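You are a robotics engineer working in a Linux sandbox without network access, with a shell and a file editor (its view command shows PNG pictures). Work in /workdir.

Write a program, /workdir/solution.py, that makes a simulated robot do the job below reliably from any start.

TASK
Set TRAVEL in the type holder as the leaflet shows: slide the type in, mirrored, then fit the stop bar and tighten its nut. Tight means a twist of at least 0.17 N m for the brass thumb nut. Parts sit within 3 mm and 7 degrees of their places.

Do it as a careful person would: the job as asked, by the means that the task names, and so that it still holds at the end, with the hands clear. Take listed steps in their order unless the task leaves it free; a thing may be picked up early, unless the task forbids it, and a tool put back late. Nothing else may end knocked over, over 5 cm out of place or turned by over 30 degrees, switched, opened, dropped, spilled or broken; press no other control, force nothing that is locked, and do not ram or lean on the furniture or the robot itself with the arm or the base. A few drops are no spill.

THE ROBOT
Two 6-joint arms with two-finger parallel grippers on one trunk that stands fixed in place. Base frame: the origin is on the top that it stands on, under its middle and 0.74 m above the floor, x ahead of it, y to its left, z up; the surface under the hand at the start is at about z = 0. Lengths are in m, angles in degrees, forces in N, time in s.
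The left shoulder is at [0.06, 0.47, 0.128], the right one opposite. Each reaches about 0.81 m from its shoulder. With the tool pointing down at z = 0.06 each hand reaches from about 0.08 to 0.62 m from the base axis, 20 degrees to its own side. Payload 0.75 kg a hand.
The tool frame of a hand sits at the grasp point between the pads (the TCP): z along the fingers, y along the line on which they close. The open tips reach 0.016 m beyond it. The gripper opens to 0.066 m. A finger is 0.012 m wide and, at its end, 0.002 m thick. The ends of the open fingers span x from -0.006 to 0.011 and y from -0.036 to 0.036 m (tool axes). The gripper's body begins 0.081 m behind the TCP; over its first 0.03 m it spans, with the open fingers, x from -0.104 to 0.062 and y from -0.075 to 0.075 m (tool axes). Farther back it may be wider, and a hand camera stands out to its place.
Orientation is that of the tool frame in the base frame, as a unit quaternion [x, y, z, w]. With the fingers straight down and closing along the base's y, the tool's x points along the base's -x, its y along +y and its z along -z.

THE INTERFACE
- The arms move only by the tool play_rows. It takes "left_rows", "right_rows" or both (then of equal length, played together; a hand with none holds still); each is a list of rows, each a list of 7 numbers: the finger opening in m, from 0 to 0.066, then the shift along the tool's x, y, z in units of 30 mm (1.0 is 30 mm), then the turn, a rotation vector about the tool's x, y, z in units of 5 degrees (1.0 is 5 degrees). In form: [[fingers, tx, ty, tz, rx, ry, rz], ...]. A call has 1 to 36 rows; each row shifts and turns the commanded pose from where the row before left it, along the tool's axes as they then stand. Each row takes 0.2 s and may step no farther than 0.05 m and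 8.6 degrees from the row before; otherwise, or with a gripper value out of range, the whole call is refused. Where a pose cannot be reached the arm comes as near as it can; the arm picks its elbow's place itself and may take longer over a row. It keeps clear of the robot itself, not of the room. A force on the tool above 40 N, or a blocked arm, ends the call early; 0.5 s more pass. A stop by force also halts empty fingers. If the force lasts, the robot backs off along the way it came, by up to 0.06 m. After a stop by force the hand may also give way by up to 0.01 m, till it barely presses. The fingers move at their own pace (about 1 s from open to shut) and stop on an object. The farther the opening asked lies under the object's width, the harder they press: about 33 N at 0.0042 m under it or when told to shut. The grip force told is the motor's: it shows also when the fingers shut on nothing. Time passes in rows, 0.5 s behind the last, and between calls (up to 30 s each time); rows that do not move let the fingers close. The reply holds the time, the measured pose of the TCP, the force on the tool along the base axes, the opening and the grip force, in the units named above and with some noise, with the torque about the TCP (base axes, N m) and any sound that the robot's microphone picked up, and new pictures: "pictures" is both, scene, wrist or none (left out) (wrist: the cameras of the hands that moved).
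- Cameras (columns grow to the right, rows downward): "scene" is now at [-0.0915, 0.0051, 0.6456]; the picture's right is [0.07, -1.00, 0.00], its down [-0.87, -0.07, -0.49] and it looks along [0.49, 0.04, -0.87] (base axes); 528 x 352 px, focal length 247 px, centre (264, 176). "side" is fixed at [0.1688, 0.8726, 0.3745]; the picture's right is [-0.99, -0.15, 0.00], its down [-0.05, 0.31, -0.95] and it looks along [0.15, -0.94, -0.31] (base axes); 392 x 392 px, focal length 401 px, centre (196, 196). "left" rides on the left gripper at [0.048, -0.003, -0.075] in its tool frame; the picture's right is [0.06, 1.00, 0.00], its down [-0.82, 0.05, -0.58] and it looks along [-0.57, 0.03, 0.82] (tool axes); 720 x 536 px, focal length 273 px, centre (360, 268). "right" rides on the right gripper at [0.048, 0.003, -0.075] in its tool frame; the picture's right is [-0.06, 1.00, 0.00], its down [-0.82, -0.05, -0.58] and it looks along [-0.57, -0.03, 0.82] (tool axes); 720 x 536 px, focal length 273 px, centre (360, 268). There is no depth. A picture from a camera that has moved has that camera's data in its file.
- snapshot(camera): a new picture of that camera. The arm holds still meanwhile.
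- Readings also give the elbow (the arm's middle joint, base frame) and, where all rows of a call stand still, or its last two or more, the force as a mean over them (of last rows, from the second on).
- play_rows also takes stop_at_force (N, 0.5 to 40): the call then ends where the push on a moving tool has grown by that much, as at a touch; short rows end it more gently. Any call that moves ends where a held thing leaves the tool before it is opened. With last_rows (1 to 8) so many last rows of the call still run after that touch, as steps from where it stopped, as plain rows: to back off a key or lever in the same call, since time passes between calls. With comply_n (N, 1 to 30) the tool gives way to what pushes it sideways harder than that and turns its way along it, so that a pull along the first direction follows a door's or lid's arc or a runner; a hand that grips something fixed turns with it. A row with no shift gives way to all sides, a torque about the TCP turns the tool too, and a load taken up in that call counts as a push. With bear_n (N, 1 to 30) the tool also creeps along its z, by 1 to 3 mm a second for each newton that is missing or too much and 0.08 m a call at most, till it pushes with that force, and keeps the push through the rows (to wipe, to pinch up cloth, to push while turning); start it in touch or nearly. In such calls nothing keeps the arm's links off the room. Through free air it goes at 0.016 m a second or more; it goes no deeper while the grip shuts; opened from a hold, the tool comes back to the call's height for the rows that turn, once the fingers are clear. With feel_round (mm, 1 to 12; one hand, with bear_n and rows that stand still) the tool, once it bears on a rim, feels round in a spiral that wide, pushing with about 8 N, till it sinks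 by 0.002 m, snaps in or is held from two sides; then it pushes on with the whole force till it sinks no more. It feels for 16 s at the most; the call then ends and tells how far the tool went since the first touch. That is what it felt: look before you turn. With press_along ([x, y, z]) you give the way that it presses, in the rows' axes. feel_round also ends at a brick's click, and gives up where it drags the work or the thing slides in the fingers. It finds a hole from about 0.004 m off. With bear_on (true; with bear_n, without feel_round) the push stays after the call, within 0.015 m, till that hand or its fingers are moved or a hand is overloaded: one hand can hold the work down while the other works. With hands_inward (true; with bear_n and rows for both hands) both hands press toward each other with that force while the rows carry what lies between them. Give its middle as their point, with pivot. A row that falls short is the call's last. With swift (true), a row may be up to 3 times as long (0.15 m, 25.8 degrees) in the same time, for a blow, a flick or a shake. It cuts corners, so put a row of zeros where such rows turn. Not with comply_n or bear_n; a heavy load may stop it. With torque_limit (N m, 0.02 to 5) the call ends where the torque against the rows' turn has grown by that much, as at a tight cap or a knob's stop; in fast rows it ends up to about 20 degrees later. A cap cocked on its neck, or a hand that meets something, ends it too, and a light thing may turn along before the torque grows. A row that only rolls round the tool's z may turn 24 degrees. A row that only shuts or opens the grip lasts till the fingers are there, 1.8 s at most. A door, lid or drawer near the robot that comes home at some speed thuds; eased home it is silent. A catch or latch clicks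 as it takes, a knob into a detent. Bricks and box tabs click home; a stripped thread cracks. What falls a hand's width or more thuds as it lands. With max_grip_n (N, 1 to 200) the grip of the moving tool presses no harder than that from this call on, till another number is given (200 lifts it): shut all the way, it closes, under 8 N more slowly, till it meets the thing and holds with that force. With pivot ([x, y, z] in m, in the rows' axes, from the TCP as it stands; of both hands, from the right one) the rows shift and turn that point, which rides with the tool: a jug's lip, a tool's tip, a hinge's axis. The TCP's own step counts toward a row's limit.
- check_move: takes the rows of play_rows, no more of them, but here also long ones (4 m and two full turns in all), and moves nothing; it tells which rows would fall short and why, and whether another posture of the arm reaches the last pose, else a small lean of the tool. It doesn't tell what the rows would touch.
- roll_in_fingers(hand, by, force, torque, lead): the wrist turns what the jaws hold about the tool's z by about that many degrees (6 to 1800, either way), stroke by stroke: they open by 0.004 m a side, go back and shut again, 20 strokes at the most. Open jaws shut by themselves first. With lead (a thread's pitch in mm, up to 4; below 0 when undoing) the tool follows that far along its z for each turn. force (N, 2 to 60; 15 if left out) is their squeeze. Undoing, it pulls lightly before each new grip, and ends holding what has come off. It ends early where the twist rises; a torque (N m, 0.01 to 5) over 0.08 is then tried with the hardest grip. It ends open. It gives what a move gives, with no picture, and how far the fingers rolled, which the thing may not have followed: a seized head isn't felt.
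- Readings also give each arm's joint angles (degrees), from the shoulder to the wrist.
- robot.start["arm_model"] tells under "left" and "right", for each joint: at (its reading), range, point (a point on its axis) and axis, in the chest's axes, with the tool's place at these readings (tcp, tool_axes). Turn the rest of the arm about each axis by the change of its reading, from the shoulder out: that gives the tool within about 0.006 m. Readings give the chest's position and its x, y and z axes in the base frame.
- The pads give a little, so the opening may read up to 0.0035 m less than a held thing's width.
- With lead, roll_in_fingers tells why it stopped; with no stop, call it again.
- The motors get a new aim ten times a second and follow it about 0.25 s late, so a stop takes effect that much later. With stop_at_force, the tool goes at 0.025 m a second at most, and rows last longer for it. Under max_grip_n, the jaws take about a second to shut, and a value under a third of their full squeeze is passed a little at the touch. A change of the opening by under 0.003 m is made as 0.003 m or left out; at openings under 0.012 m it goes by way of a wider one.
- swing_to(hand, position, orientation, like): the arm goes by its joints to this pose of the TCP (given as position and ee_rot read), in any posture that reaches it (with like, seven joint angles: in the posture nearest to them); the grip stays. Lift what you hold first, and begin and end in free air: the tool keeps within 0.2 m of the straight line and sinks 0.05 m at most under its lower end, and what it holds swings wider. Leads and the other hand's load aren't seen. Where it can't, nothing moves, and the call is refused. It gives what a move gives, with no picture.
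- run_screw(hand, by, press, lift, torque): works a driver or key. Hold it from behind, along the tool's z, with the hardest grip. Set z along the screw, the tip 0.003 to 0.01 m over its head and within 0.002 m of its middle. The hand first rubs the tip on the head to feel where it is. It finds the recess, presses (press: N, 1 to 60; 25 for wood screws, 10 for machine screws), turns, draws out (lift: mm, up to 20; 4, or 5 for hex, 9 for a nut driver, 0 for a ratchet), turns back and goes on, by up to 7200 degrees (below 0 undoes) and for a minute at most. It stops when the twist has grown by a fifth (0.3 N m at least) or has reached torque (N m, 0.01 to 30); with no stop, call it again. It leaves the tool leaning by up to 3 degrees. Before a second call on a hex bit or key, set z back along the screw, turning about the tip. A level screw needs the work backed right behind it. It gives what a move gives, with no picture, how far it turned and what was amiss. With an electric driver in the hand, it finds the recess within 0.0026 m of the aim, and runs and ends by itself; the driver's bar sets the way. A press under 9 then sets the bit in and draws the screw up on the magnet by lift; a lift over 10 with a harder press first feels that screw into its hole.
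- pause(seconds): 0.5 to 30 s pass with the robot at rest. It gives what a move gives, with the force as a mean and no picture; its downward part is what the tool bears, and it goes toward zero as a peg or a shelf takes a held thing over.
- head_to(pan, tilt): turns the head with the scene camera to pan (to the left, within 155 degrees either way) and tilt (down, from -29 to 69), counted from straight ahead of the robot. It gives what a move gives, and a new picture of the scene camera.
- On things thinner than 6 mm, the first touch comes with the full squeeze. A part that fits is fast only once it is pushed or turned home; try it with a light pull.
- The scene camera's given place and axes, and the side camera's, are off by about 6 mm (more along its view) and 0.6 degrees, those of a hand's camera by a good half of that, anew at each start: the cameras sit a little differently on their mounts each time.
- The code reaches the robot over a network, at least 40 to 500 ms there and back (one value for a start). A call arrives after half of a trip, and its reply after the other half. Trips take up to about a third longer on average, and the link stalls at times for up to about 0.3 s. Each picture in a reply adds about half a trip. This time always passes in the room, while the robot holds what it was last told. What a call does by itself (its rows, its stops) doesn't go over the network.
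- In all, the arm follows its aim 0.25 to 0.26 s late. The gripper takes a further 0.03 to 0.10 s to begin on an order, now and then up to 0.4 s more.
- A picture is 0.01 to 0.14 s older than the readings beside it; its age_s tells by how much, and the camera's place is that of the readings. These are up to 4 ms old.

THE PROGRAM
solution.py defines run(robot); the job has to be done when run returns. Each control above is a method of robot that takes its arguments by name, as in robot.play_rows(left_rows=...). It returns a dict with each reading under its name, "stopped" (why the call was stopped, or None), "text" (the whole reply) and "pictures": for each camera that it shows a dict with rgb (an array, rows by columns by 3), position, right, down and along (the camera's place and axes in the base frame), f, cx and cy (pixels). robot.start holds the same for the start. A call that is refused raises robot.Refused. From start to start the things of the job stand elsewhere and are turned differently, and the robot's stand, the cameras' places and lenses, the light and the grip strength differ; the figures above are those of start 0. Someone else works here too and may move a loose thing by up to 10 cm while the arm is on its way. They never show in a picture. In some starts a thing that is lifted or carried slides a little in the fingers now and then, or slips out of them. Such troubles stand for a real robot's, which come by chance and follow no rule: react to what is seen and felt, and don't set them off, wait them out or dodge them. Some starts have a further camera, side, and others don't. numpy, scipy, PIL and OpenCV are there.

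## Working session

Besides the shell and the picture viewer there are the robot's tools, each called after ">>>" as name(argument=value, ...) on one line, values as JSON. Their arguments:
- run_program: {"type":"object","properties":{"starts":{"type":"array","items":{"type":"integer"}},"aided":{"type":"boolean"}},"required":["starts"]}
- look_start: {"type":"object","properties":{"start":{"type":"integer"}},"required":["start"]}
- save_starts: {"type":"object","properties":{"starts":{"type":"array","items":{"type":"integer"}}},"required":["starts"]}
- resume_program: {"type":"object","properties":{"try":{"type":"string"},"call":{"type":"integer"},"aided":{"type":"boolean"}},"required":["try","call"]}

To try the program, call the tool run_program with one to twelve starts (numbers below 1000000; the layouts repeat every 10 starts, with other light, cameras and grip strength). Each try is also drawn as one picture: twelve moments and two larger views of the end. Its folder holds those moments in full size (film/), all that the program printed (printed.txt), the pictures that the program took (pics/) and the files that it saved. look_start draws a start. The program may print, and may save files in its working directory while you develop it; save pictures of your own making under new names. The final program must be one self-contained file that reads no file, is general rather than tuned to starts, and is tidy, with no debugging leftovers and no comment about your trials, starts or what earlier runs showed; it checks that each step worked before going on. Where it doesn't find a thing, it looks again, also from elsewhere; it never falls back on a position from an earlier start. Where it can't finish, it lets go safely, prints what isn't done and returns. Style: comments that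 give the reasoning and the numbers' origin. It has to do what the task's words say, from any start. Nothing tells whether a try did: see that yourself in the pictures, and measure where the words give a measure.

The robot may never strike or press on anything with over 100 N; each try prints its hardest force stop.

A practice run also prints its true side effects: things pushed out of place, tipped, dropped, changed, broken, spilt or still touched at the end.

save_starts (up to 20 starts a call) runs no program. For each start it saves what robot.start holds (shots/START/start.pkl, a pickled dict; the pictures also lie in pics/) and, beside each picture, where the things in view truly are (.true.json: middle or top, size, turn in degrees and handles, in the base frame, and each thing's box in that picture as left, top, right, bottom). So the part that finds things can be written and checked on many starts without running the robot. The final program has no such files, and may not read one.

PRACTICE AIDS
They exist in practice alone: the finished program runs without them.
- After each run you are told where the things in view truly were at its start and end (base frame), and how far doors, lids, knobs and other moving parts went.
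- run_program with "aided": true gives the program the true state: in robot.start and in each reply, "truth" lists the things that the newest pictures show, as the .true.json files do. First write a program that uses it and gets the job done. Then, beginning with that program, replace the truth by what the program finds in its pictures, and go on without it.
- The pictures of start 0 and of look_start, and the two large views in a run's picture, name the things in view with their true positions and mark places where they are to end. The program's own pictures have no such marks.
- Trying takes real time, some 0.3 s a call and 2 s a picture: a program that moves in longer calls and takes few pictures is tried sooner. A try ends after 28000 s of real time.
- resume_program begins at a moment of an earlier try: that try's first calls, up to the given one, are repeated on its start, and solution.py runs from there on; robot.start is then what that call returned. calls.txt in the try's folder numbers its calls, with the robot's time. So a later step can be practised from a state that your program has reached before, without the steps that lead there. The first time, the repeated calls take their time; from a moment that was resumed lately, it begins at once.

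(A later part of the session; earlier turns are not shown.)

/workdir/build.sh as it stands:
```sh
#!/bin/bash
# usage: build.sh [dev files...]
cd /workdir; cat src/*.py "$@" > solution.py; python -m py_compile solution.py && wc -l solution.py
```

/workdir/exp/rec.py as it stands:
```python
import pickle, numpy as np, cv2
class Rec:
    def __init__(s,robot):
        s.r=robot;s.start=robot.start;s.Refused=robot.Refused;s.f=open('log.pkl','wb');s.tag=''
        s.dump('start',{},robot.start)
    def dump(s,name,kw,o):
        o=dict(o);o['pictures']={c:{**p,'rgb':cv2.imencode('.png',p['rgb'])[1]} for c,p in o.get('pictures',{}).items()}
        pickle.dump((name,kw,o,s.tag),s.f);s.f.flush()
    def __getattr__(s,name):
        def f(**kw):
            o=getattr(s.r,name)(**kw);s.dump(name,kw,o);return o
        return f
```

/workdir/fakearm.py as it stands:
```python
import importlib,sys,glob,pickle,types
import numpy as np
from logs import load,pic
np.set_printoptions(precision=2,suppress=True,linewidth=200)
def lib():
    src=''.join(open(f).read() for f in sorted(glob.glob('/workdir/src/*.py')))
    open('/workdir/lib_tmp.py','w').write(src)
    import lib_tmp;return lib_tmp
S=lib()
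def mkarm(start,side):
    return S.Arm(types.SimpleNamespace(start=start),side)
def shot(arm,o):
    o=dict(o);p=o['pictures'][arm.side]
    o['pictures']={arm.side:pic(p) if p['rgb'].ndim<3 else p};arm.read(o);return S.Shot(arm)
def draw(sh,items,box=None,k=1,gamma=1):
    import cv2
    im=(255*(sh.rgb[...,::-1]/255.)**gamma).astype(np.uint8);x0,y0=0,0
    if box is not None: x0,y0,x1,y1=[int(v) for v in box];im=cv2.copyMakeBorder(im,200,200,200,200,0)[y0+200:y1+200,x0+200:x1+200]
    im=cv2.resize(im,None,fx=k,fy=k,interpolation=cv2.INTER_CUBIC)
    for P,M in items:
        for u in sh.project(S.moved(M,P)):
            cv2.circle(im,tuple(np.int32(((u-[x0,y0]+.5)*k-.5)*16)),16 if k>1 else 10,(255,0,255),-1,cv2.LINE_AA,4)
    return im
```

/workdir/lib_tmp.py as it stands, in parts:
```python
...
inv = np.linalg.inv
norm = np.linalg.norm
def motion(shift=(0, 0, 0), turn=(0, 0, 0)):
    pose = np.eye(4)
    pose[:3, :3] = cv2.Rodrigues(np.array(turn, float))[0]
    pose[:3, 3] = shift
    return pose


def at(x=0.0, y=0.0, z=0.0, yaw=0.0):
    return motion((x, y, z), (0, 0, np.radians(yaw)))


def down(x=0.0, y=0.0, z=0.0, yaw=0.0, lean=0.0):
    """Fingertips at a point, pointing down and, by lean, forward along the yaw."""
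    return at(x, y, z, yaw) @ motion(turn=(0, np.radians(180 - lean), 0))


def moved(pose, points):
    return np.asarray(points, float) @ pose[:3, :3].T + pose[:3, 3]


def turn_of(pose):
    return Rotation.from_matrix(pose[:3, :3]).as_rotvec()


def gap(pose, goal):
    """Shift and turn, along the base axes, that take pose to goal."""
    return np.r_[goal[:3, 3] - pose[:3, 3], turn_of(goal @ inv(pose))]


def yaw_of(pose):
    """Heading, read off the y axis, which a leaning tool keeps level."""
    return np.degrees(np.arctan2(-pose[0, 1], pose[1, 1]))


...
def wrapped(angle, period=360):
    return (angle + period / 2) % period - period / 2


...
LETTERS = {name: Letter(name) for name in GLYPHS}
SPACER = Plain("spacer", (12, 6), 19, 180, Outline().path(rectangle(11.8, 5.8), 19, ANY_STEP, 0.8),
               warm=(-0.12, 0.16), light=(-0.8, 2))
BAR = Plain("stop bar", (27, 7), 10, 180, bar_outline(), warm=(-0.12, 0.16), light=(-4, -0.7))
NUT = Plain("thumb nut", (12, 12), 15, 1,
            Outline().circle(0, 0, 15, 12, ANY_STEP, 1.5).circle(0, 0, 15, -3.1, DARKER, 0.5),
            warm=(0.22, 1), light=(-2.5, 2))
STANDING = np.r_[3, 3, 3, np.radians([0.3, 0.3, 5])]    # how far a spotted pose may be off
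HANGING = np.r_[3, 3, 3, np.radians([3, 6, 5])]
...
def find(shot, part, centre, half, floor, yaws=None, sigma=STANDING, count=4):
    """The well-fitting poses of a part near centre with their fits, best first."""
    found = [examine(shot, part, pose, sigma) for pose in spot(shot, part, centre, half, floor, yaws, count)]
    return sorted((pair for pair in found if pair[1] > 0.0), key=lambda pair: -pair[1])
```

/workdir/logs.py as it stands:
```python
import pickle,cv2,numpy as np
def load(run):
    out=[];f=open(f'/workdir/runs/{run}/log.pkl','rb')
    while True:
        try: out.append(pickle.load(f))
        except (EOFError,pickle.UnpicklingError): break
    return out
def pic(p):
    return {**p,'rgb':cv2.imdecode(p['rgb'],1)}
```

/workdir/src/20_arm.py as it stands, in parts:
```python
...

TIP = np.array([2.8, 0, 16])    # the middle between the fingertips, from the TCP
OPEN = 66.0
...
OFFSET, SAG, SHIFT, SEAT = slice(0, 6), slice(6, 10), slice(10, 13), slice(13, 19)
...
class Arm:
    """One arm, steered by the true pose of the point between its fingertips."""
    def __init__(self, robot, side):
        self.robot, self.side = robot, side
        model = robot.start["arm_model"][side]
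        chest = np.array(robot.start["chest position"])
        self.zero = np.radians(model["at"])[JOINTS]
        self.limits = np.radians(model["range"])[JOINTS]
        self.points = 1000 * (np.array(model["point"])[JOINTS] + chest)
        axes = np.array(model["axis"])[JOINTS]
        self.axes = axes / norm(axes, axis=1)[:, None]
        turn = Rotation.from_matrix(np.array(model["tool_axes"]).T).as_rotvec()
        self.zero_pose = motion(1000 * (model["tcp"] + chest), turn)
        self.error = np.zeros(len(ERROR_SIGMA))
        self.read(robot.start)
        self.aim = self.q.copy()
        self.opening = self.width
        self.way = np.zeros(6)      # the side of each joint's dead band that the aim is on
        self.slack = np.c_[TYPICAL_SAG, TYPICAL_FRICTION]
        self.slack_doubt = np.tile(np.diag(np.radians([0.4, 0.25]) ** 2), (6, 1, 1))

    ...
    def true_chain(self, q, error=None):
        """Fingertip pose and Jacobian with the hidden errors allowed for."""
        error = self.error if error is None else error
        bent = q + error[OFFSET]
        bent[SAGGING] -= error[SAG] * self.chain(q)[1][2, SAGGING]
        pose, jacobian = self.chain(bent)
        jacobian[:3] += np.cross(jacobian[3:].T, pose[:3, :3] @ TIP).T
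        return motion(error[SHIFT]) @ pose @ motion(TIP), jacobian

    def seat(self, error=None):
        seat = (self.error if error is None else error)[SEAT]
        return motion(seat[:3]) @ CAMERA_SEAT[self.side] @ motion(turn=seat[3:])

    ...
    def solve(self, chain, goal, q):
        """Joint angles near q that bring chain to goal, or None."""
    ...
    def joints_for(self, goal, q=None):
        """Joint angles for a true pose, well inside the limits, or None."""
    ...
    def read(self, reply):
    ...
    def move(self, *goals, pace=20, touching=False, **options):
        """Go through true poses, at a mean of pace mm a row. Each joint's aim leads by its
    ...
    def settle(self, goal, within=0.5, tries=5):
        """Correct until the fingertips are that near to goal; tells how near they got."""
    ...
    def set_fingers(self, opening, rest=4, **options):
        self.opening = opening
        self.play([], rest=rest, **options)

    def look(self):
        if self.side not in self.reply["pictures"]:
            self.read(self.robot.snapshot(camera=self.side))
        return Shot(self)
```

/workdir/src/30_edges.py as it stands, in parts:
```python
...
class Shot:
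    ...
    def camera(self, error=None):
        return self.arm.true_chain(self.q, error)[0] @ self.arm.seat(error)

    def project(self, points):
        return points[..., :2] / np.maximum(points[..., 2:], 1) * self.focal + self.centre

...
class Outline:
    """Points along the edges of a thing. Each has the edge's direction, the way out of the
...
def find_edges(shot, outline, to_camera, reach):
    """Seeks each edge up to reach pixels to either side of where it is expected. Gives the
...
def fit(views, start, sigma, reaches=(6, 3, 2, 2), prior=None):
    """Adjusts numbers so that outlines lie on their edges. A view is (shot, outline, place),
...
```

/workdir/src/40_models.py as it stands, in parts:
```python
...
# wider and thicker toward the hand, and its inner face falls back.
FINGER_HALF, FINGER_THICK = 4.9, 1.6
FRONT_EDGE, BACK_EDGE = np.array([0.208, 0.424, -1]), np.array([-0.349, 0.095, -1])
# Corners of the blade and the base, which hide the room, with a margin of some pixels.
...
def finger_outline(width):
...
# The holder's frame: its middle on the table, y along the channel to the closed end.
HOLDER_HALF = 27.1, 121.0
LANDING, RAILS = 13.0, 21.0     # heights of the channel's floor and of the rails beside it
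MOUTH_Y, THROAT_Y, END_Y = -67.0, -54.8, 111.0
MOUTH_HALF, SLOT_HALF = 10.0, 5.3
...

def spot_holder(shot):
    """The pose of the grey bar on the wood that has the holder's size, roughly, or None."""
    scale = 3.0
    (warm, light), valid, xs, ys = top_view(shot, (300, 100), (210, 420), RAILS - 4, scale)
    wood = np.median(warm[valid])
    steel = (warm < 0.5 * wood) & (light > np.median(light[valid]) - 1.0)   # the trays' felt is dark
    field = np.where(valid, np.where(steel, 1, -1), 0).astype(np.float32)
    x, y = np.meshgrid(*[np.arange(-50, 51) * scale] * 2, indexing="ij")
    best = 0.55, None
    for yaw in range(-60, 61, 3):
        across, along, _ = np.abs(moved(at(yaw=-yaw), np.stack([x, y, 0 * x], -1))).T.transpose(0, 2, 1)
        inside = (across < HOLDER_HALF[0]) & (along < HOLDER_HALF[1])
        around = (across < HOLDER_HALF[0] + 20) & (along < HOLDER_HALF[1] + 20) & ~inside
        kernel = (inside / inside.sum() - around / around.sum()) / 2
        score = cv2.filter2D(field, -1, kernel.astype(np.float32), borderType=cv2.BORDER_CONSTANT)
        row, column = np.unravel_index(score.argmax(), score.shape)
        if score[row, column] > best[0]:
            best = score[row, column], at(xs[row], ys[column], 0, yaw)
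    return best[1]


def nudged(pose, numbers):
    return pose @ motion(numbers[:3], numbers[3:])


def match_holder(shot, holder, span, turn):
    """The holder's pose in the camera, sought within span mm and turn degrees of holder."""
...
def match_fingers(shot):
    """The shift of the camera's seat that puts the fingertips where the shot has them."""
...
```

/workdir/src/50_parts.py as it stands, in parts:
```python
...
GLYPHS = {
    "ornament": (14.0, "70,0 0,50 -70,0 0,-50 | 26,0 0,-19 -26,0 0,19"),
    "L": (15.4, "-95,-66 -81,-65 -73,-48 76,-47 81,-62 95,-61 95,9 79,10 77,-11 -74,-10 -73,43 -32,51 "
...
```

```bash
cd /workdir && sed -i 's/FINGER_HALF, FINGER_THICK = 4.9, 1.6/FINGER_HALF, FINGER_THICK = 5.0, 1.5/; s/np.array(\[0.208, 0.424, -1\]), np.array(\[-0.349, 0.095, -1\])/np.array([0.2, 0.447, -1]), np.array([-0.355, 0.096, -1])/' src/40_models.py && sed -i 's/np.array(\[2.8, 0, 16\])/np.array([3.0, 0, 16])/' src/20_arm.py && sed -i 's/"70,0 0,50 -70,0 0,-50 | 26,0 0,-19 -26,0 0,19"/"71,0 0,51 -71,0 0,-51 | 27,0 0,-19 -27,0 0,19"/' src/50_parts.py && cat > t12.py <<'E'
from fakearm import *
import cv2
sets=[]
for run,side,sel in(('005_start8','left',lambda i,t:t==''),('006_start28','left',lambda i,t:t in('','holder')),('006_start28','right',lambda i,t:t=='')):
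    L=load(run);a=mkarm(L[0][2],side);a.error,H=pickle.load(open(f'runs/{run}/cal_{side}.pkl','rb'))
    ss=[shot(a,o) for i,(n,k,o,t) in enumerate(L) if i and side in o['pictures'] and sel(i,t)]
    sets.append([a,H,ss])
names='xl xr y0 y1 LANDING MOUTH_Y THROAT_Y END_Y MOUTH_HALF SLOT_HALF'.split()
p0=np.array([27.1,27.1,121,121,13,-67,-54.8,111,10,5.3]);ps=np.array([1,1,.01,1,1,1,1,1,1,1])
def outline(p):
    xl,xr,y0,y1,La,My,Ty,Ey,Mh,Sh=p;o=S.Outline();grp=[]
    def path(c,z,rise,ns):
        for (a,b),n in zip(zip(c,c[1:]),ns):
            o.path([a,b],z,rise,np.hypot(a[0]-b[0],a[1]-b[1])/n);grp.extend([len(set(grp))]*n)
    path([(-xl,-73),(-xl,-y0),(xl,-y0),(xl,-73)],La,(1,0),[19,22,19])
    path([(xr,My),(xr,y1),(-xr,y1),(-xr,My)],21,(1,0),[63,18,63])
    rail=[(xr,My),(Mh,My),(Sh,Ty),(Sh,Ey)];path(rail+[(-u,v) for u,v in rail[::-1]],21,(0,0),[8,6,55,4,55,6,8])
    return o,np.array(grp)
sg=np.r_[S.ERROR_SIGMA,100,100,1];x=np.r_[p0,np.concatenate([np.r_[a.error,0,0,0] for a,_,_ in sets])];SG=np.r_[ps,np.tile(sg,len(sets))];X0=np.r_[p0,np.zeros(22*len(sets))]
def cams(x,k):
    a,H,ss=sets[k];n=x[10+22*k:32+22*k];h=H@S.motion((n[19],n[20],0),(0,0,n[21]));return [S.inv(s.camera(n[:19]))@h for s in ss],S.inv(a.seat(n[:19]))
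for reach in(4,3,2,2):
    O,grp=outline(x[:10]);E=[]
    for k,(a,H,ss) in enumerate(sets):
        C,F=cams(x,k);E.append([(S.find_edges(s,O,c,reach),S.find_edges(s,S.finger_outline(s.width),F,reach),S.finger_outline(s.width).points) for s,c in zip(ss,C)])
    def res(x,parts=False):
        P=outline(x[:10])[0].points;r=[];rf=[]
        for k,(a,H,ss) in enumerate(sets):
            C,F=cams(x,k)
            for s,c,((i,uv,n,_),(j,fuv,fn,_),FP) in zip(ss,C,E[k]):
                r.append(((s.project(S.moved(c,P[i]))-uv)*n).sum(1));rf.append(((s.project(S.moved(F,FP[j]))-fuv)*fn).sum(1))
        return r if parts else np.concatenate(r+rf)
    r=res(x);J=np.array([res(x+1e-3*d)-r for d in np.diag(SG)]).T/1e-3;st=np.zeros(len(x))
    for _ in range(6):
        W=J.T/(1+((r+J@st)/.5)**2);st=-np.linalg.solve(W@J+np.eye(len(x)),W@r+(x-X0)/SG)
    x=x+st*SG
print(dict(zip(names,x[:10].round(2).tolist())))
R=res(x,True);k0=0
for k,(a,H,ss) in enumerate(sets):
    n=x[10+22*k:32+22*k];print(np.degrees(n[:6]),n[6:10]*1e5,n[10:16],np.degrees(n[16:19]),H[:2,3]+n[19:21])
    print('   ',np.array([np.median(np.abs(r)) for r in R[k0:k0+len(ss)]]))
    for r,((i,*_),_,_) in zip(R[k0:k0+len(ss)],E[k]):
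        if k>0: print('      ',' '.join('%5.1f'%np.median(r[grp[i]==g]) if (grp[i]==g).sum()>2 else '     ' for g in range(13)))
    k0+=len(ss)
E
time python t12.py
```

```text
{'xl': 26.59, 'xr': 27.04, 'y0': 121.0, 'y1': 119.97, 'LANDING': 12.79, 'MOUTH_Y': -67.52, 'THROAT_Y': -55.33, 'END_Y': 110.29, 'MOUTH_HALF': 9.93, 'SLOT_HALF': 5.37}
[ 0.15 -0.73  0.32  1.3   0.78  1.37] [ 1.25 -0.25  1.19 -1.89] [-0.24 -0.01 -1.7   2.52  0.41  1.41] [-0.12  0.15  0.05] [324.17 179.95]
    [0.25 0.34 0.3  0.2  0.2  0.25 0.26 0.22 0.51 0.21]
[ 0.29 -0.49  0.2   1.28  0.98  1.39] [ 0.92 -1.15 -0.09  0.57] [-0.4  -0.2  -1.78 -3.58  0.07  3.68] [ 0.51 -0.39  0.03] [323.68 178.98]
    [0.13 0.2  0.21 0.17 0.28 0.15 0.14 0.16 0.16 0.26 0.14 0.17 0.22 0.39 0.21 1.14 0.25]
         0.1  -0.1  -0.2  -0.1   0.0  -0.1  -0.5  -0.6  -0.2   0.2  -0.0  -0.0   0.0
        -0.0  -0.4   0.1   0.1   0.5  -0.1   0.3        -0.1   0.4  -0.1   0.2      
         0.0  -0.0   0.3  -0.0  -0.4   0.1  -0.1   1.3  -0.1  -0.6   0.1  -0.0  -0.3
        -0.1  -0.2   0.6   0.0  -0.2  -0.1   0.5        -0.0   0.1   0.0  -0.3   0.1
        -0.5   0.9   0.6   0.1   0.1  -0.1               0.5  -0.5  -0.1            
        -0.0   0.1   0.2   0.0         0.0   0.3        -0.4        -0.0   0.3      
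                          -0.2  -0.0   0.1              -0.5  -0.8   0.1            
                           0.1   0.0  -0.3  -0.6  -0.2  -0.0   0.2  -0.2            
         0.2  -0.2   0.8   0.3   0.9   0.0   0.2   0.3   0.1   1.3  -0.0   0.0   0.4
         0.2   0.3   0.5   0.1         0.3   0.2   0.2  -0.0         0.3   0.0   0.3
         0.4        -0.2   0.1   0.5  -0.0  -1.0  -0.1   0.2   0.6  -0.0  -0.2  -0.6
         0.4        -0.5   0.0  -0.1   0.1  -0.5   0.1   0.0   1.0   0.0   0.0   0.1
        -0.0   0.0  -0.2   0.1   0.9   0.1  -0.3   0.3   0.1   0.5  -0.2  -0.1   0.2
         1.5   0.2  -0.5  -0.3         0.6  -0.3  -0.8  -0.2         0.3   0.8      
              -1.0   0.3   0.0               0.3   0.2   0.1        -0.1   0.3      
        -1.0   0.0   1.4   1.6        -1.5   0.7         1.8        -1.4            
                          -0.1  -1.3  -0.2               0.1        -0.2            
[ 0.03 -0.34 -0.7   4.75 -0.99 -2.75] [-1.2   0.34  0.73  2.06] [-0.05  0.01 -6.3  -5.98  0.81  3.05] [ 0.24 -0.25  0.41] [318.75 194.69]
    [0.18 0.15 0.19 0.73 0.33 0.23 0.17]
        -0.4   0.0  -0.4  -0.2   0.0  -0.2  -0.2  -0.3   0.2   0.3   0.0  -0.5  -0.0
        -0.1  -0.2  -0.4  -0.0   0.4  -0.0  -0.0  -0.3   0.1   0.8   0.2  -0.1   0.4
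        -0.3   0.2  -0.2  -0.2   0.2   0.0  -0.2   0.0   0.0   0.7   0.1  -0.2   0.3
        -0.7  -1.2   0.6   1.0               0.7   1.1                           1.2
         0.4   0.2  -0.7              -0.0                                -0.0   0.2
         0.4   0.1  -0.5  -0.0        -0.3  -0.4  -0.1   0.1        -0.4  -0.2   0.2
         0.2   0.2  -0.5   0.0  -0.1   0.1  -0.4  -0.1   0.1   0.4   0.0  -0.0   0.4
real	0m5.862s
user	0m6.249s
sys	0m0.251s
```

```bash
cd /workdir && python - <<'E'
s=open('src/40_models.py').read()
i=s.index("HOLDER_HALF = 27.1");j=s.index("def spot_holder")
s=s[:i]+'''HOLDER_HALF = 27.0, 120.5
LANDING, RAILS = 13.0, 21.0     # heights of the channel's floor and of the rails beside it
MOUTH_Y, THROAT_Y, END_Y = -67.0, -54.9, 110.8
MOUTH_HALF, SLOT_HALF = 10.0, 5.4
POST_X, POST_Y = 19.0, -43.0    # the pin is at -x, the stud at +x
STUD_TOP = 40.0


def holder_outline(empty):
    x, y = HOLDER_HALF
    outline, to_wood, bevelled = Outline(), (1, 0), x - 0.4
    outline.path([(-bevelled, MOUTH_Y - 6), (-bevelled, -y), (bevelled, -y), (bevelled, MOUTH_Y - 6)],
                 LANDING - 0.2, to_wood, 2.5)
    outline.path([(x, MOUTH_Y), (x, y), (-x, y), (-x, MOUTH_Y)], RAILS, to_wood, 3)
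    if empty:
        rail = [(x, MOUTH_Y), (MOUTH_HALF, MOUTH_Y), (SLOT_HALF, THROAT_Y), (SLOT_HALF, END_Y)]
        outline.path(rail + [(-u, v) for u, v in rail[::-1]], RAILS, (0, 0), 3)
    return outline


HOLDER, HOLDER_RIM = holder_outline(empty=True), holder_outline(empty=False)


'''+s[j:]
open('src/40_models.py','w').write(s)
s=open('src/20_arm.py').read()
s=s.replace("        self.read(robot.start)\n","        self.frame = np.eye(4)      # takes this arm's base frame to the one that both arms share\n        self.read(robot.start)\n")
s=s.replace("return motion(error[SHIFT]) @ pose @ motion(TIP)","return self.frame @ motion(error[SHIFT]) @ pose @ motion(TIP)")
open('src/20_arm.py','w').write(s)
E
cat > src/60_job.py <<'E'
# --------------------------------------------------------------------- job

# The leaflet's order, from the closed end of the channel.
LINE = [LETTERS[name] for name in ("ornament", *"LEVART", "ornament")] + [SPACER]
TRAY = 4.0          # height of the trays' felt
CLEAR = 62.0        # fingertips this high carry any part over the stud
STAGE_Y = -94.0     # the middle of the landing

# Views of the holder for calibration, in its frame: x, y, z, yaw, lean.
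VIEWS = {
    "left": [(30, 0, 150, 0, 0), (10, 40, 90, 0, 15), (35, -50, 80, 0, -10), (0, 60, 110, -90, 0),
             (0, -30, 75, -90, 0), (20, 110, 100, -40, 0), (0, 0, 120, 60, 10), (0, -70, 75, 90, 0),
             (0, -80, 60, 0, 0)],
    "right": [(0, -170, 150, 90, 20), (0, -120, 80, 90, 25), (-30, -160, 110, 135, 10),
              (30, -160, 110, 45, 10), (20, -190, 120, 0, 0), (0, -200, 80, 90, 0)],
}
PARK = {"left": down(290, 400, 150), "right": down(240, -260, 200)}


class Job:
    def __init__(self, robot):
        self.robot = robot
        self.left, self.right = Arm(robot, "left"), Arm(robot, "right")
        self.holder = None
        self.survey = []

    # ---- moving

    def travel(self, arm, goal, **options):
        """Up, across and down to goal, once the other arm is out of the way."""
        other = self.right if arm is self.left else self.left
        if norm(gap(other.pose, PARK[other.side])[:3]) > 20:
            self.go(other, PARK[other.side])
        self.go(arm, goal, **options)

    def go(self, arm, goal, **options):
        legs = [at(z=CLEAR - pose[2, 3]) @ pose for pose in (arm.pose, goal) if pose[2, 3] < CLEAR - 1]
        arm.move(*legs, goal, **options)

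    def view(self, arm, goal):
        self.travel(arm, goal, picture=True)
        return arm.look()

    # ---- seeing

    def calibrate(self, arm):
        first = down(320, 160, 230) if arm is self.left else down(310, -60, 230, 60, 10)
        shot = self.view(arm, first)
        arm.error[SEAT][:3] = match_fingers(shot)
        holder, sights = spot_holder(shot), []
        for view in [None] + VIEWS[arm.side]:
            if view is not None:
                if arm.joints_for(holder @ down(*view)) is None:
                    continue
                shot = self.view(arm, holder @ down(*view))
            rough = len(sights) < 4
            pose, share, count = match_holder(shot, holder, 15 if rough else 6, 5 if rough else 2)
            if share > 0.5 and count > 40:
                sights.append((shot, pose))
                holder, _ = calibrate(arm, sights, holder, closely=False)
        holder, shares = calibrate(arm, sights, holder, closely=True)
        print("cal", arm.side, holder[:2, 3], yaw_of(holder), np.array(shares[:len(sights)]))
        if self.holder is None:
            self.holder = holder
        arm.frame = self.holder @ inv(holder)

    def track_holder(self, *shots):
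        views = [(shot, HOLDER_RIM, lambda n, to_camera=inv(shot.camera()) @ self.holder: nudged(to_camera, n))
                 for shot in shots]
        numbers, quality = fit(views, np.zeros(6), np.r_[2, 2, 0.01, 1e-4, 1e-4, 0.01], (8, 4, 2))
        print("   holder", numbers[:2], round(np.degrees(numbers[5]), 2), np.array(quality).ravel())
        self.holder = self.holder @ at(*numbers[:2], 0, np.degrees(numbers[5]))

    def look_around(self, arm):
        for y in ((520, 440, 360, 280) if arm is self.left else (-130, -60, 10)):
            self.survey.append(self.view(arm, down(300, y - 30, 130, -90, -5) if arm is self.left
                                         else down(290, y + 30, 130, 90, -5)))

    def recall(self, part):
        found = []
        for shot in self.survey:
            found += find(shot, part, (300, shot.camera()[1, 3]), (190, 80), TRAY)
        found = [pair for pair in found if pair[1] > 0.8 and abs(moved(inv(self.holder), pair[0][:3, 3])[0]) < 999]
        print("recall", part.name, [(p[:2, 3], round(yaw_of(p)), round(q, 2)) for p, q in found])
        return [pose for pose, _ in found]

    # ---- handling

    def see(self, arm, part, pose, half=6, turn=16, sigma=STANDING):
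        yaws = None if turn is None or part.period == 1 else yaw_of(pose) + np.arange(-turn, turn + 1, 4)
        found = find(arm.look(), part, pose[:2, 3], half, pose[2, 3], yaws, sigma)
        if not found or found[0][1] < 0.6:
            print("   not seen", part.name, [q for _, q in found])
            return None
        seen = found[0][0]
        turn = wrapped(yaw_of(seen) - yaw_of(pose))
        seen = seen @ at(yaw=wrapped(turn, part.period) - turn)
        rel = inv(pose) @ seen
        print("   see", part.name, rel[:3, 3], np.degrees(turn_of(rel)), round(found[0][1], 2))
        return seen

    def pick(self, arm, part, pose, grip, width):
        """Takes the part; grip is the fingertips' pose in its frame. Gives its pose in the hand."""
        arm.opening = min(OPEN, width + 18)
        self.travel(arm, at(z=28) @ pose @ grip @ at(x=-12), picture=True)
        pose = self.see(arm, part, pose, 40, None)
        arm.move(at(z=14) @ pose @ grip, pace=8, picture=True)
        pose = self.see(arm, part, pose)
        arm.move(pose @ grip, pace=5)
        print("   settle", arm.settle(pose @ grip, 0.8))
        arm.set_fingers(0, rest=5, picture=True)
        print("   width", arm.width, arm.reply[arm.side + "_grip_force"])
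        pose = self.see(arm, part, pose, sigma=HANGING)
        return inv(arm.pose) @ pose

    def put(self, arm, part, held, goal, release):
        self.travel(arm, at(z=6) @ goal @ inv(held), picture=True)
        self.track_holder(arm.look())
        pose = self.see(arm, part, arm.pose @ held, sigma=HANGING)
        held = inv(arm.pose) @ pose
        arm.settle(at(z=3) @ goal @ inv(held), 0.8)
        arm.move(at(z=-1) @ goal @ inv(held), pace=2, touching=True)
        print("   down", gap(arm.pose @ held, goal)[:3])
        arm.set_fingers(release, picture=True)
        return self.see(arm, part, goal)

    def ferry(self, part, pose):
        across = 0 if part is BAR else 90
        height = 5 if part is BAR else 9 if part is NUT else 13
        grip = down(0, 0, height, across, 20)
        if part is BAR:
            pose = pose @ at(yaw=wrapped(yaw_of(pose) - 90, 180) + 90 - yaw_of(pose))
        held = self.pick(self.right, part, pose, grip, 14 if part is BAR else 24)
        goal = self.holder @ at(0, STAGE_Y, LANDING, 90 - across)
        return self.put(self.right, part, held, goal, 40)

    def fetch(self, part, grip, width):
        poses = self.recall(part)
        pose = max(poses, key=lambda p: p[1, 3]) if not self.count else min(poses, key=lambda p: p[1, 3])
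        if part.period < 360:
            aim = 90 if part is BAR else 0
            pose = pose @ at(yaw=wrapped(yaw_of(pose) - aim, part.period) + aim - yaw_of(pose))
        if self.left.joints_for(at(z=28) @ pose @ grip @ at(x=-25)) is None:
            pose = self.ferry(part, pose)
        return self.pick(self.left, part, pose, grip, width)

    def set_type(self, part, home):
        arm, width = self.left, 2 * part.half[1]
        held = self.fetch(part, down(z=12), width)
        pose = self.put(arm, part, held, self.holder @ at(0, STAGE_Y, LANDING), width + 2.5)
        print("   cage", arm.width - width)
        for y in (-40, max(-40, home - 12)):
            arm.move(self.holder @ down(0, y, RAILS + 4), pace=6, touching=True, picture=True)
            print("   slide", gap(arm.pose, self.holder @ down(0, y, RAILS + 4))[:3], arm.reply["left_contact_force"])
            self.track_holder(arm.look())
            pose = self.see(arm, part, self.holder @ at(0, y - 1, LANDING))
        y = moved(inv(self.holder), pose[:3, 3])[1]

        def pusher(y, z=0):
            return self.holder @ motion((0, y - width / 2, RAILS + 4 + z), (np.radians(15), 0, 0)) @ down(y=OPEN / 2)

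        arm.move(at(z=16) @ arm.pose, pace=8)
        arm.opening = OPEN
        arm.move(pusher(y - 5, 16), pusher(y - 5), pace=8)
        arm.settle(pusher(y - 4), 1)
        for over in (0.5, 1.5):
            arm.move(pusher(home + over), pace=3, touching=True, picture=True)
            print("   push", gap(arm.pose, pusher(home))[:3], arm.reply["left_contact_force"])
            self.track_holder(arm.look())
            self.see(arm, part, self.holder @ at(0, home, LANDING))
        arm.move(pusher(home - 4), pace=4)

    def run(self):
        self.calibrate(self.left)
        self.look_around(self.left)
        self.calibrate(self.right)
        self.look_around(self.right)
        y = END_Y
        for self.count, part in enumerate(LINE):
            self.robot.tag = part.name
            self.set_type(part, y - part.half[1])
            y -= 2 * part.half[1]
        self.view(self.left, self.holder @ down(25, 30, 90))


E
cat > exp/dev.py <<'E'

import traceback
np.set_printoptions(precision=2,suppress=True,linewidth=200,legacy='1.25')
def run(robot):
    job=Job(Rec(robot))
    try: job.run()
    finally: pickle.dump({a.side:(a.error,a.frame) for a in (job.left,job.right)}|{'holder':job.holder},open('cal.pkl','wb'))
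E
./build.sh exp/rec.py exp/dev.py
```

```text
919 solution.py
```

>>> run_program(starts=[3], aided=true)

```text
start 3: the program crashed; ended at 87 s after 25 calls; force stops 0; side effects: none; picture: runs/007_start3/film.png
truly, at the start (base frame, m): brass diamond ornament middle [0.315, 0.461, 0.014], turned -107.0 degrees; brass l letter middle [0.233, 0.008, 0.014], turned -91.0 degrees; brass e letter middle [0.3, 0.413, 0.014], turned -107.0 degrees; brass v letter middle [0.252, 0.48, 0.014], turned -107.0 degrees; brass a letter middle [0.177, 0.009, 0.014], turned -91.0 degrees; brass r letter middle [0.364, 0.393, 0.014], turned -107.0 degrees; brass t letter middle [0.378, 0.441, 0.014], turned -107.0 degrees; brass diamond ornament middle [0.289, 0.007, 0.014], turned -91.0 degrees; blank type spacer middle [0.176, -0.041, 0.014], turned -91.0 degrees; black stop bar middle [0.351, -0.019, 0.009], turned -1.0 degrees; brass thumb nut middle [0.292, -0.043, 0.012], turned 179.0 degrees; terrazzo candle base middle [0.33, -0.445, 0.064], turned -90.0 degrees; candle holder leaflet middle [0.605, -0.445, 0.133], turned -90.0 degrees; green saucer bead middle [0.446, -0.625, 0.016], turned -90.0 degrees; teal drum bead middle [0.374, -0.265, 0.02], turned -90.0 degrees; beeswax candle middle [0.374, -0.697, 0.051], turned -90.0 degrees
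truly, at the end (base frame, m): brass diamond ornament middle [0.315, 0.461, 0.014], turned -107.0 degrees; brass l letter middle [0.233, 0.008, 0.014], turned -91.0 degrees; brass e letter middle [0.3, 0.413, 0.014], turned -107.0 degrees; brass v letter middle [0.252, 0.48, 0.014], turned -107.0 degrees; brass a letter middle [0.177, 0.009, 0.014], turned -91.0 degrees; brass r letter middle [0.364, 0.393, 0.014], turned -107.0 degrees; brass t letter middle [0.378, 0.441, 0.014], turned -107.0 degrees; brass diamond ornament middle [0.289, 0.007, 0.014], turned -91.0 degrees; blank type spacer middle [0.176, -0.041, 0.014], turned -91.0 degrees; black stop bar middle [0.351, -0.019, 0.009], turned -1.0 degrees; brass thumb nut middle [0.292, -0.043, 0.012], turned 179.0 degrees; brass p letter middle [0.232, -0.042, 0.014], turned -91.0 degrees; blue type tray middle [0.262, -0.018, 0.004], turned -91.0 degrees; brass k letter middle [0.237, 0.432, 0.014], turned -107.0 degrees; green type tray middle [0.326, 0.431, 0.004], turned -107.0 degrees; teal drum bead middle [0.302, -0.193, 0.02], turned -90.0 degrees
cal left [323.59 177.  ] -0.8334776494634764 [1.   0.96 0.9  0.96 0.87 0.89 0.97 0.99 0.94 0.99]
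cal right [315.34 188.08] 0.6887514263718164 [1.   1.   0.99 0.94 1.   1.   0.96]
Traceback (most recent call last):
  File "solution.py", line 918, in run
    try: job.run()
         ~~~~~~~^^
  File "solution.py", line 892, in run
    self.look_around(self.right)
    ~~~~~~~~~~~~~~~~^^^^^^^^^^^^
  File "solution.py", line 791, in look_around
    self.survey.append(self.view(arm, down(300, y - 30, 130, -90, -5) if arm is self.left
                       ~~~~~~~~~^^^^^^^^^^^^^^^^^^^^^^^^^^^^^^^^^^^^^^^^^^^^^^^^^^^^^^^^^
  File "solution.py", line 756, in view
    self.travel(arm, goal, picture=True)
    ~~~~~~~~~~~^^^^^^^^^^^^^^^^^^^^^^^^^
  File "solution.py", line 749, in travel
    self.go(arm, goal, **options)
    ~~~~~~~^^^^^^^^^^^^^^^^^^^^^^
  File "solution.py", line 753, in go
    arm.move(*legs, goal, **options)
    ~~~~~~~~^^^^^^^^^^^^^^^^^^^^^^^^
  File "solution.py", line 231, in move
    raise Trouble("the %s hand cannot reach %s" % (self.side, np.round(goal[:3, 3])))
<run_path>.Trouble: the right hand cannot reach [290.  40. 130.]
```

```bash
cd /workdir && python - <<'E'
from fakearm import *
d=pickle.load(open('shots/3/start.pkl','rb'));a=mkarm(d,'left')
for lean in(-10,0,10,20,30):
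    r=[]
    for z in(15,40,62,100,130,160,200):
        q=a.q;lo=hi=None
        q0=a.joints_for(S.down(400,470,z,0,lean));q=q0
        for R in range(340,800,4):
            q=a.joints_for(S.down(60+R,470,z,0,lean),q)
            if q is None:break
        hi=R-4;q=q0
        for R in range(340,0,-4):
            q=a.joints_for(S.down(60+R,470,z,0,lean),q)
            if q is None:break
        r.append((z,R+4,hi))
    print(lean,r)
E
```

```text
-10 [(15, 104, 552), (40, 84, 548), (62, 56, 544), (100, 8, 532), (130, 8, 520), (160, 8, 508), (200, 8, 488)]
0 [(15, 140, 588), (40, 116, 584), (62, 84, 580), (100, 8, 568), (130, 8, 556), (160, 8, 544), (200, 8, 524)]
10 [(15, 176, 628), (40, 156, 624), (62, 128, 616), (100, 8, 608), (130, 8, 596), (160, 8, 584), (200, 8, 564)]
20 [(15, 220, 664), (40, 200, 660), (62, 176, 656), (100, 16, 644), (130, 8, 636), (160, 8, 624), (200, 8, 604)]
30 [(15, 264, 700), (40, 248, 700), (62, 228, 692), (100, 172, 684), (130, 40, 676), (160, 12, 664), (200, 8, 648)]
```

```bash
cd /workdir && python - <<'E'
s=open('src/60_job.py').read()
s=s.replace("""down(300, y - 30, 130, -90, -5) if arm is self.left
                                         else down(290, y + 30, 130, 90, -5)))""","""down(300, y - 15, 130, -90, 0) if arm is self.left
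                                         else down(290, y + 5, 125, 90, 8)))""")
s=s.replace("(300, shot.camera()[1, 3]), (190, 80)","(300, shot.camera()[1, 3] + (-25 if shot.arm is self.left else 50)), (190, 60)")
open('src/60_job.py','w').write(s)
E
./build.sh exp/rec.py exp/dev.py
```

```text
919 solution.py
```

>>> run_program(starts=[3], aided=true)

```text
start 3: the program crashed; ended at 197 s after 88 calls; force stops 0; side effects: type e is still touched; picture: runs/008_start3/film.png
truly, at the start (base frame, m): brass diamond ornament middle [0.315, 0.461, 0.014], turned -107.0 degrees; brass l letter middle [0.233, 0.008, 0.014], turned -91.0 degrees; brass e letter middle [0.3, 0.413, 0.014], turned -107.0 degrees; brass v letter middle [0.252, 0.48, 0.014], turned -107.0 degrees; brass a letter middle [0.177, 0.009, 0.014], turned -91.0 degrees; brass r letter middle [0.364, 0.393, 0.014], turned -107.0 degrees; brass t letter middle [0.378, 0.441, 0.014], turned -107.0 degrees; brass diamond ornament middle [0.289, 0.007, 0.014], turned -91.0 degrees; blank type spacer middle [0.176, -0.041, 0.014], turned -91.0 degrees; black stop bar middle [0.351, -0.019, 0.009], turned -1.0 degrees; brass thumb nut middle [0.292, -0.043, 0.012], turned 179.0 degrees; terrazzo candle base middle [0.33, -0.445, 0.064], turned -90.0 degrees; candle holder leaflet middle [0.605, -0.445, 0.133], turned -90.0 degrees; green saucer bead middle [0.446, -0.625, 0.016], turned -90.0 degrees; teal drum bead middle [0.374, -0.265, 0.02], turned -90.0 degrees; beeswax candle middle [0.374, -0.697, 0.051], turned -90.0 degrees
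truly, at the end (base frame, m): brass diamond ornament middle [0.329, 0.287, 0.024], turned -90.0 degrees; brass l letter middle [0.329, 0.273, 0.024], turned -90.0 degrees; brass e letter middle [0.3, 0.412, 0.014], turned -107.0 degrees; brass v letter middle [0.252, 0.48, 0.014], turned -107.0 degrees; brass a letter middle [0.177, 0.009, 0.014], turned -91.0 degrees; brass r letter middle [0.364, 0.393, 0.014], turned -107.0 degrees; brass t letter middle [0.378, 0.441, 0.014], turned -107.0 degrees; brass diamond ornament middle [0.289, 0.007, 0.014], turned -91.0 degrees; blank type spacer middle [0.176, -0.041, 0.014], turned -91.0 degrees; black stop bar middle [0.351, -0.019, 0.009], turned -1.0 degrees; brass thumb nut middle [0.292, -0.043, 0.012], turned 179.0 degrees; green type tray middle [0.326, 0.431, 0.004], turned -107.0 degrees; brass k letter middle [0.237, 0.432, 0.014], turned -107.0 degrees; wooden ball bead middle [0.302, -0.265, 0.023], turned -90.0 degrees; pink saucer bead middle [0.23, -0.265, 0.016], turned -90.0 degrees; teal drum bead middle [0.302, -0.193, 0.02], turned -90.0 degrees
 [ 0.17 -3.07  1.06] [ 0.   -0.01 -0.  ] 0.89
   push [-1.09  0.96 -1.  ] [2.0, -1.8, 0.3]
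   holder [ 0.04 -0.05] 0.04 [ 0.98 54.  ]
   see ornament [ 0.03 -0.92  1.05] [-0.   -0.01 -0.1 ] 0.89
recall L [(array([373.22, 432.53]), 164, 0.82), (array([224.74,   5.16]), -2, 0.95)]
   see L [-0.97 -0.04 -1.74] [-0.01  0.01  0.29] 0.98
   see L [ 0.12  0.02 -0.57] [-0.   -0.01 -0.1 ] 0.98
   settle 0.738770112132602
   width 13.899999999999999 22.8
   see L [-0.07  0.16  0.23] [-0.33  0.32 -0.34] 0.81
   holder [-0.04  0.91] -0.02 [ 0.93 69.  ]
   see L [-0.13 -0.27  0.17] [-0.71 -0.11  0.14] 0.74
   down [ 0.65  1.44 -0.52]
   see L [-0.7 -1.5  0.7] [-0.   -0.04  0.24] 0.76
   cage 2.5999999999999996
   slide [0.53 2.21 3.82] [2.5, -3.8, -1.8]
   holder [-0.2  -0.21] 0.03 [ 0.96 90.  ]
   see L [ 0.16 -2.62  0.39] [-0.01 -0.    0.39] 0.83
   slide [-0.43  1.15  0.61] [1.9, -3.1, -0.4]
   holder [-0.12  0.41] -0.01 [ 1. 72.]
   see L [-0.84 -2.14  1.91] [-0.   -0.1   0.86] 0.81
   push [-1.49  2.02 -0.84] [2.4, -2.6, -0.7]
   holder [ 0.05 -0.13] 0.04 [ 0.99 66.  ]
   see L [-0.6  -2.2   1.11] [-0.02 -0.    0.1 ] 0.87
   push [-0.62 -0.26 -0.54] [2.0, -3.0, -2.1]
   holder [0.2  0.08] -0.0 [ 0.95 62.  ]
   see L [-0.55 -0.16  0.8 ] [-0.01 -0.01  0.03] 0.87
recall E [(array([296.5 , 408.29]), -18, 1.0), (array([296.13, 407.85]), -18, 0.97)]
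   see E [-0.02  0.53 -0.67] [-0.    0.03  0.02] 0.97
   see E [-0.46 -0.28  0.02] [0.01 0.   0.08] 0.92
   settle 0.6199645778540417
   width 15.100000000000001 22.6
   not seen E [0.5342066957787481]
Traceback (most recent call last):
  File "solution.py", line 918, in run
    try: job.run()
         ~~~~~~~^^
  File "solution.py", line 896, in run
    self.set_type(part, y - part.half[1])
    ~~~~~~~~~~~~~^^^^^^^^^^^^^^^^^^^^^^^^
  File "solution.py", line 864, in set_type
    held = self.fetch(part, down(z=12), width)
  File "solution.py", line 860, in fetch
    return self.pick(self.left, part, pose, grip, width)
           ~~~~~~~~~^^^^^^^^^^^^^^^^^^^^^^^^^^^^^^^^^^^^
  File "solution.py", line 829, in pick
    return inv(arm.pose) @ pose
           ~~~~~~~~~~~~~~^~~~~~
ValueError: matmul: Input operand 1 does not have enough dimensions (has 0, gufunc core with signature (n?,k),(k,m?)->(n?,m?) requires 1)
```

```bash
cd /workdir && head -24 runs/008_start3/printed.txt; cat > show.py <<'E'
"""show.py run first last [box] : montage of wrist pictures"""
from fakearm import *
import cv2,sys
run=sys.argv[1];L=load(run);idx=[i for i,(n,k,o,t) in enumerate(L) if o.get('pictures') and i]
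sel=sys.argv[2]
if ':' in sel: a,b=sel.split(':');idx=[i for i in idx if int(a)<=i<=int(b or 1e9)]
else: idx=[int(v) for v in sel.split(',')]
box=tuple(map(int,sys.argv[3].split(','))) if len(sys.argv)>3 else (260,110,470,290);k=float(sys.argv[4]) if len(sys.argv)>4 else 2
ims=[]
for i in idx:
    p=L[i][2]['pictures'];im=pic(p.get('left') or p.get('right') or list(p.values())[0])['rgb'][box[1]:box[3],box[0]:box[2],::-1]
    im=cv2.resize((255*(im/255.)**.7).astype(np.uint8),None,fx=k,fy=k,interpolation=cv2.INTER_CUBIC);cv2.putText(im,str(i),(3,16),0,.55,(255,0,255),2);ims.append(im)
n=max(1,1700//ims[0].shape[1]);n=min(n,len(ims));ims+=[np.zeros_like(ims[0])]*(-len(ims)%n)
cv2.imwrite('v/a.png',np.vstack([np.hstack(ims[i:i+n]) for i in range(0,len(ims),n)]))
E
python show.py 008_start3 56:
```

```text
cal left [322.76 177.73] -0.7469560013947205 [0.98 0.94 0.84 0.94 0.87 0.92 0.99 1.   0.99 0.98]
cal right [314.9  188.39] 0.6019906518471387 [1.   0.99 1.   1.   1.   1.   0.99]
recall ornament [(array([311.71, 455.32]), 163, 1.0), (array([279.22,   3.02]), -2, 1.0)]
   see ornament [ 25.9  -13.48   0.51] [-0.01 -0.    6.73] 1.0
   see ornament [ 0.56 -0.45 -0.26] [0.   0.   0.24] 1.0
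   settle 1.2787522911807088
   width 13.0 23.7
   see ornament [ 0.26 -0.73 -0.7 ] [ 0.13  0.34 -0.06] 0.63
   holder [ 0.22 -0.05] 0.13 [ 0.91 71.  ]
   see ornament [ 0.24 -0.04 -0.12] [-0.07 -0.4   0.14] 0.74
   down [ 0.79  0.74 -0.1 ]
   see ornament [-0.8  -0.63  0.15] [ 0.01 -0.    0.04] 0.77
   cage 2.1000000000000014
   slide [-0.29  1.36  1.67] [2.2, -3.9, -0.8]
   holder [0.14 0.1 ] -0.09 [ 0.95 91.  ]
   see ornament [-0.09 -1.48  0.3 ] [ 0.   -0.    0.33] 0.83
   slide [-1.18  1.49 -1.37] [1.7, -3.7, -0.5]
   holder [-0.26  0.15] -0.02 [ 1. 66.]
   see ornament [ 0.24 -1.58  0.62] [ 0.   -0.    0.15] 0.8
   push [-1.56  3.01 -1.41] [2.9, -1.5, -0.8]
   holder [0.22 0.03] 0.06 [ 0.96 54.  ]
   see ornament [ 0.17 -3.07  1.06] [ 0.   -0.01 -0.  ] 0.89
   push [-1.09  0.96 -1.  ] [2.0, -1.8, 0.3]
   holder [ 0.04 -0.05] 0.04 [ 0.98 54.  ]
```

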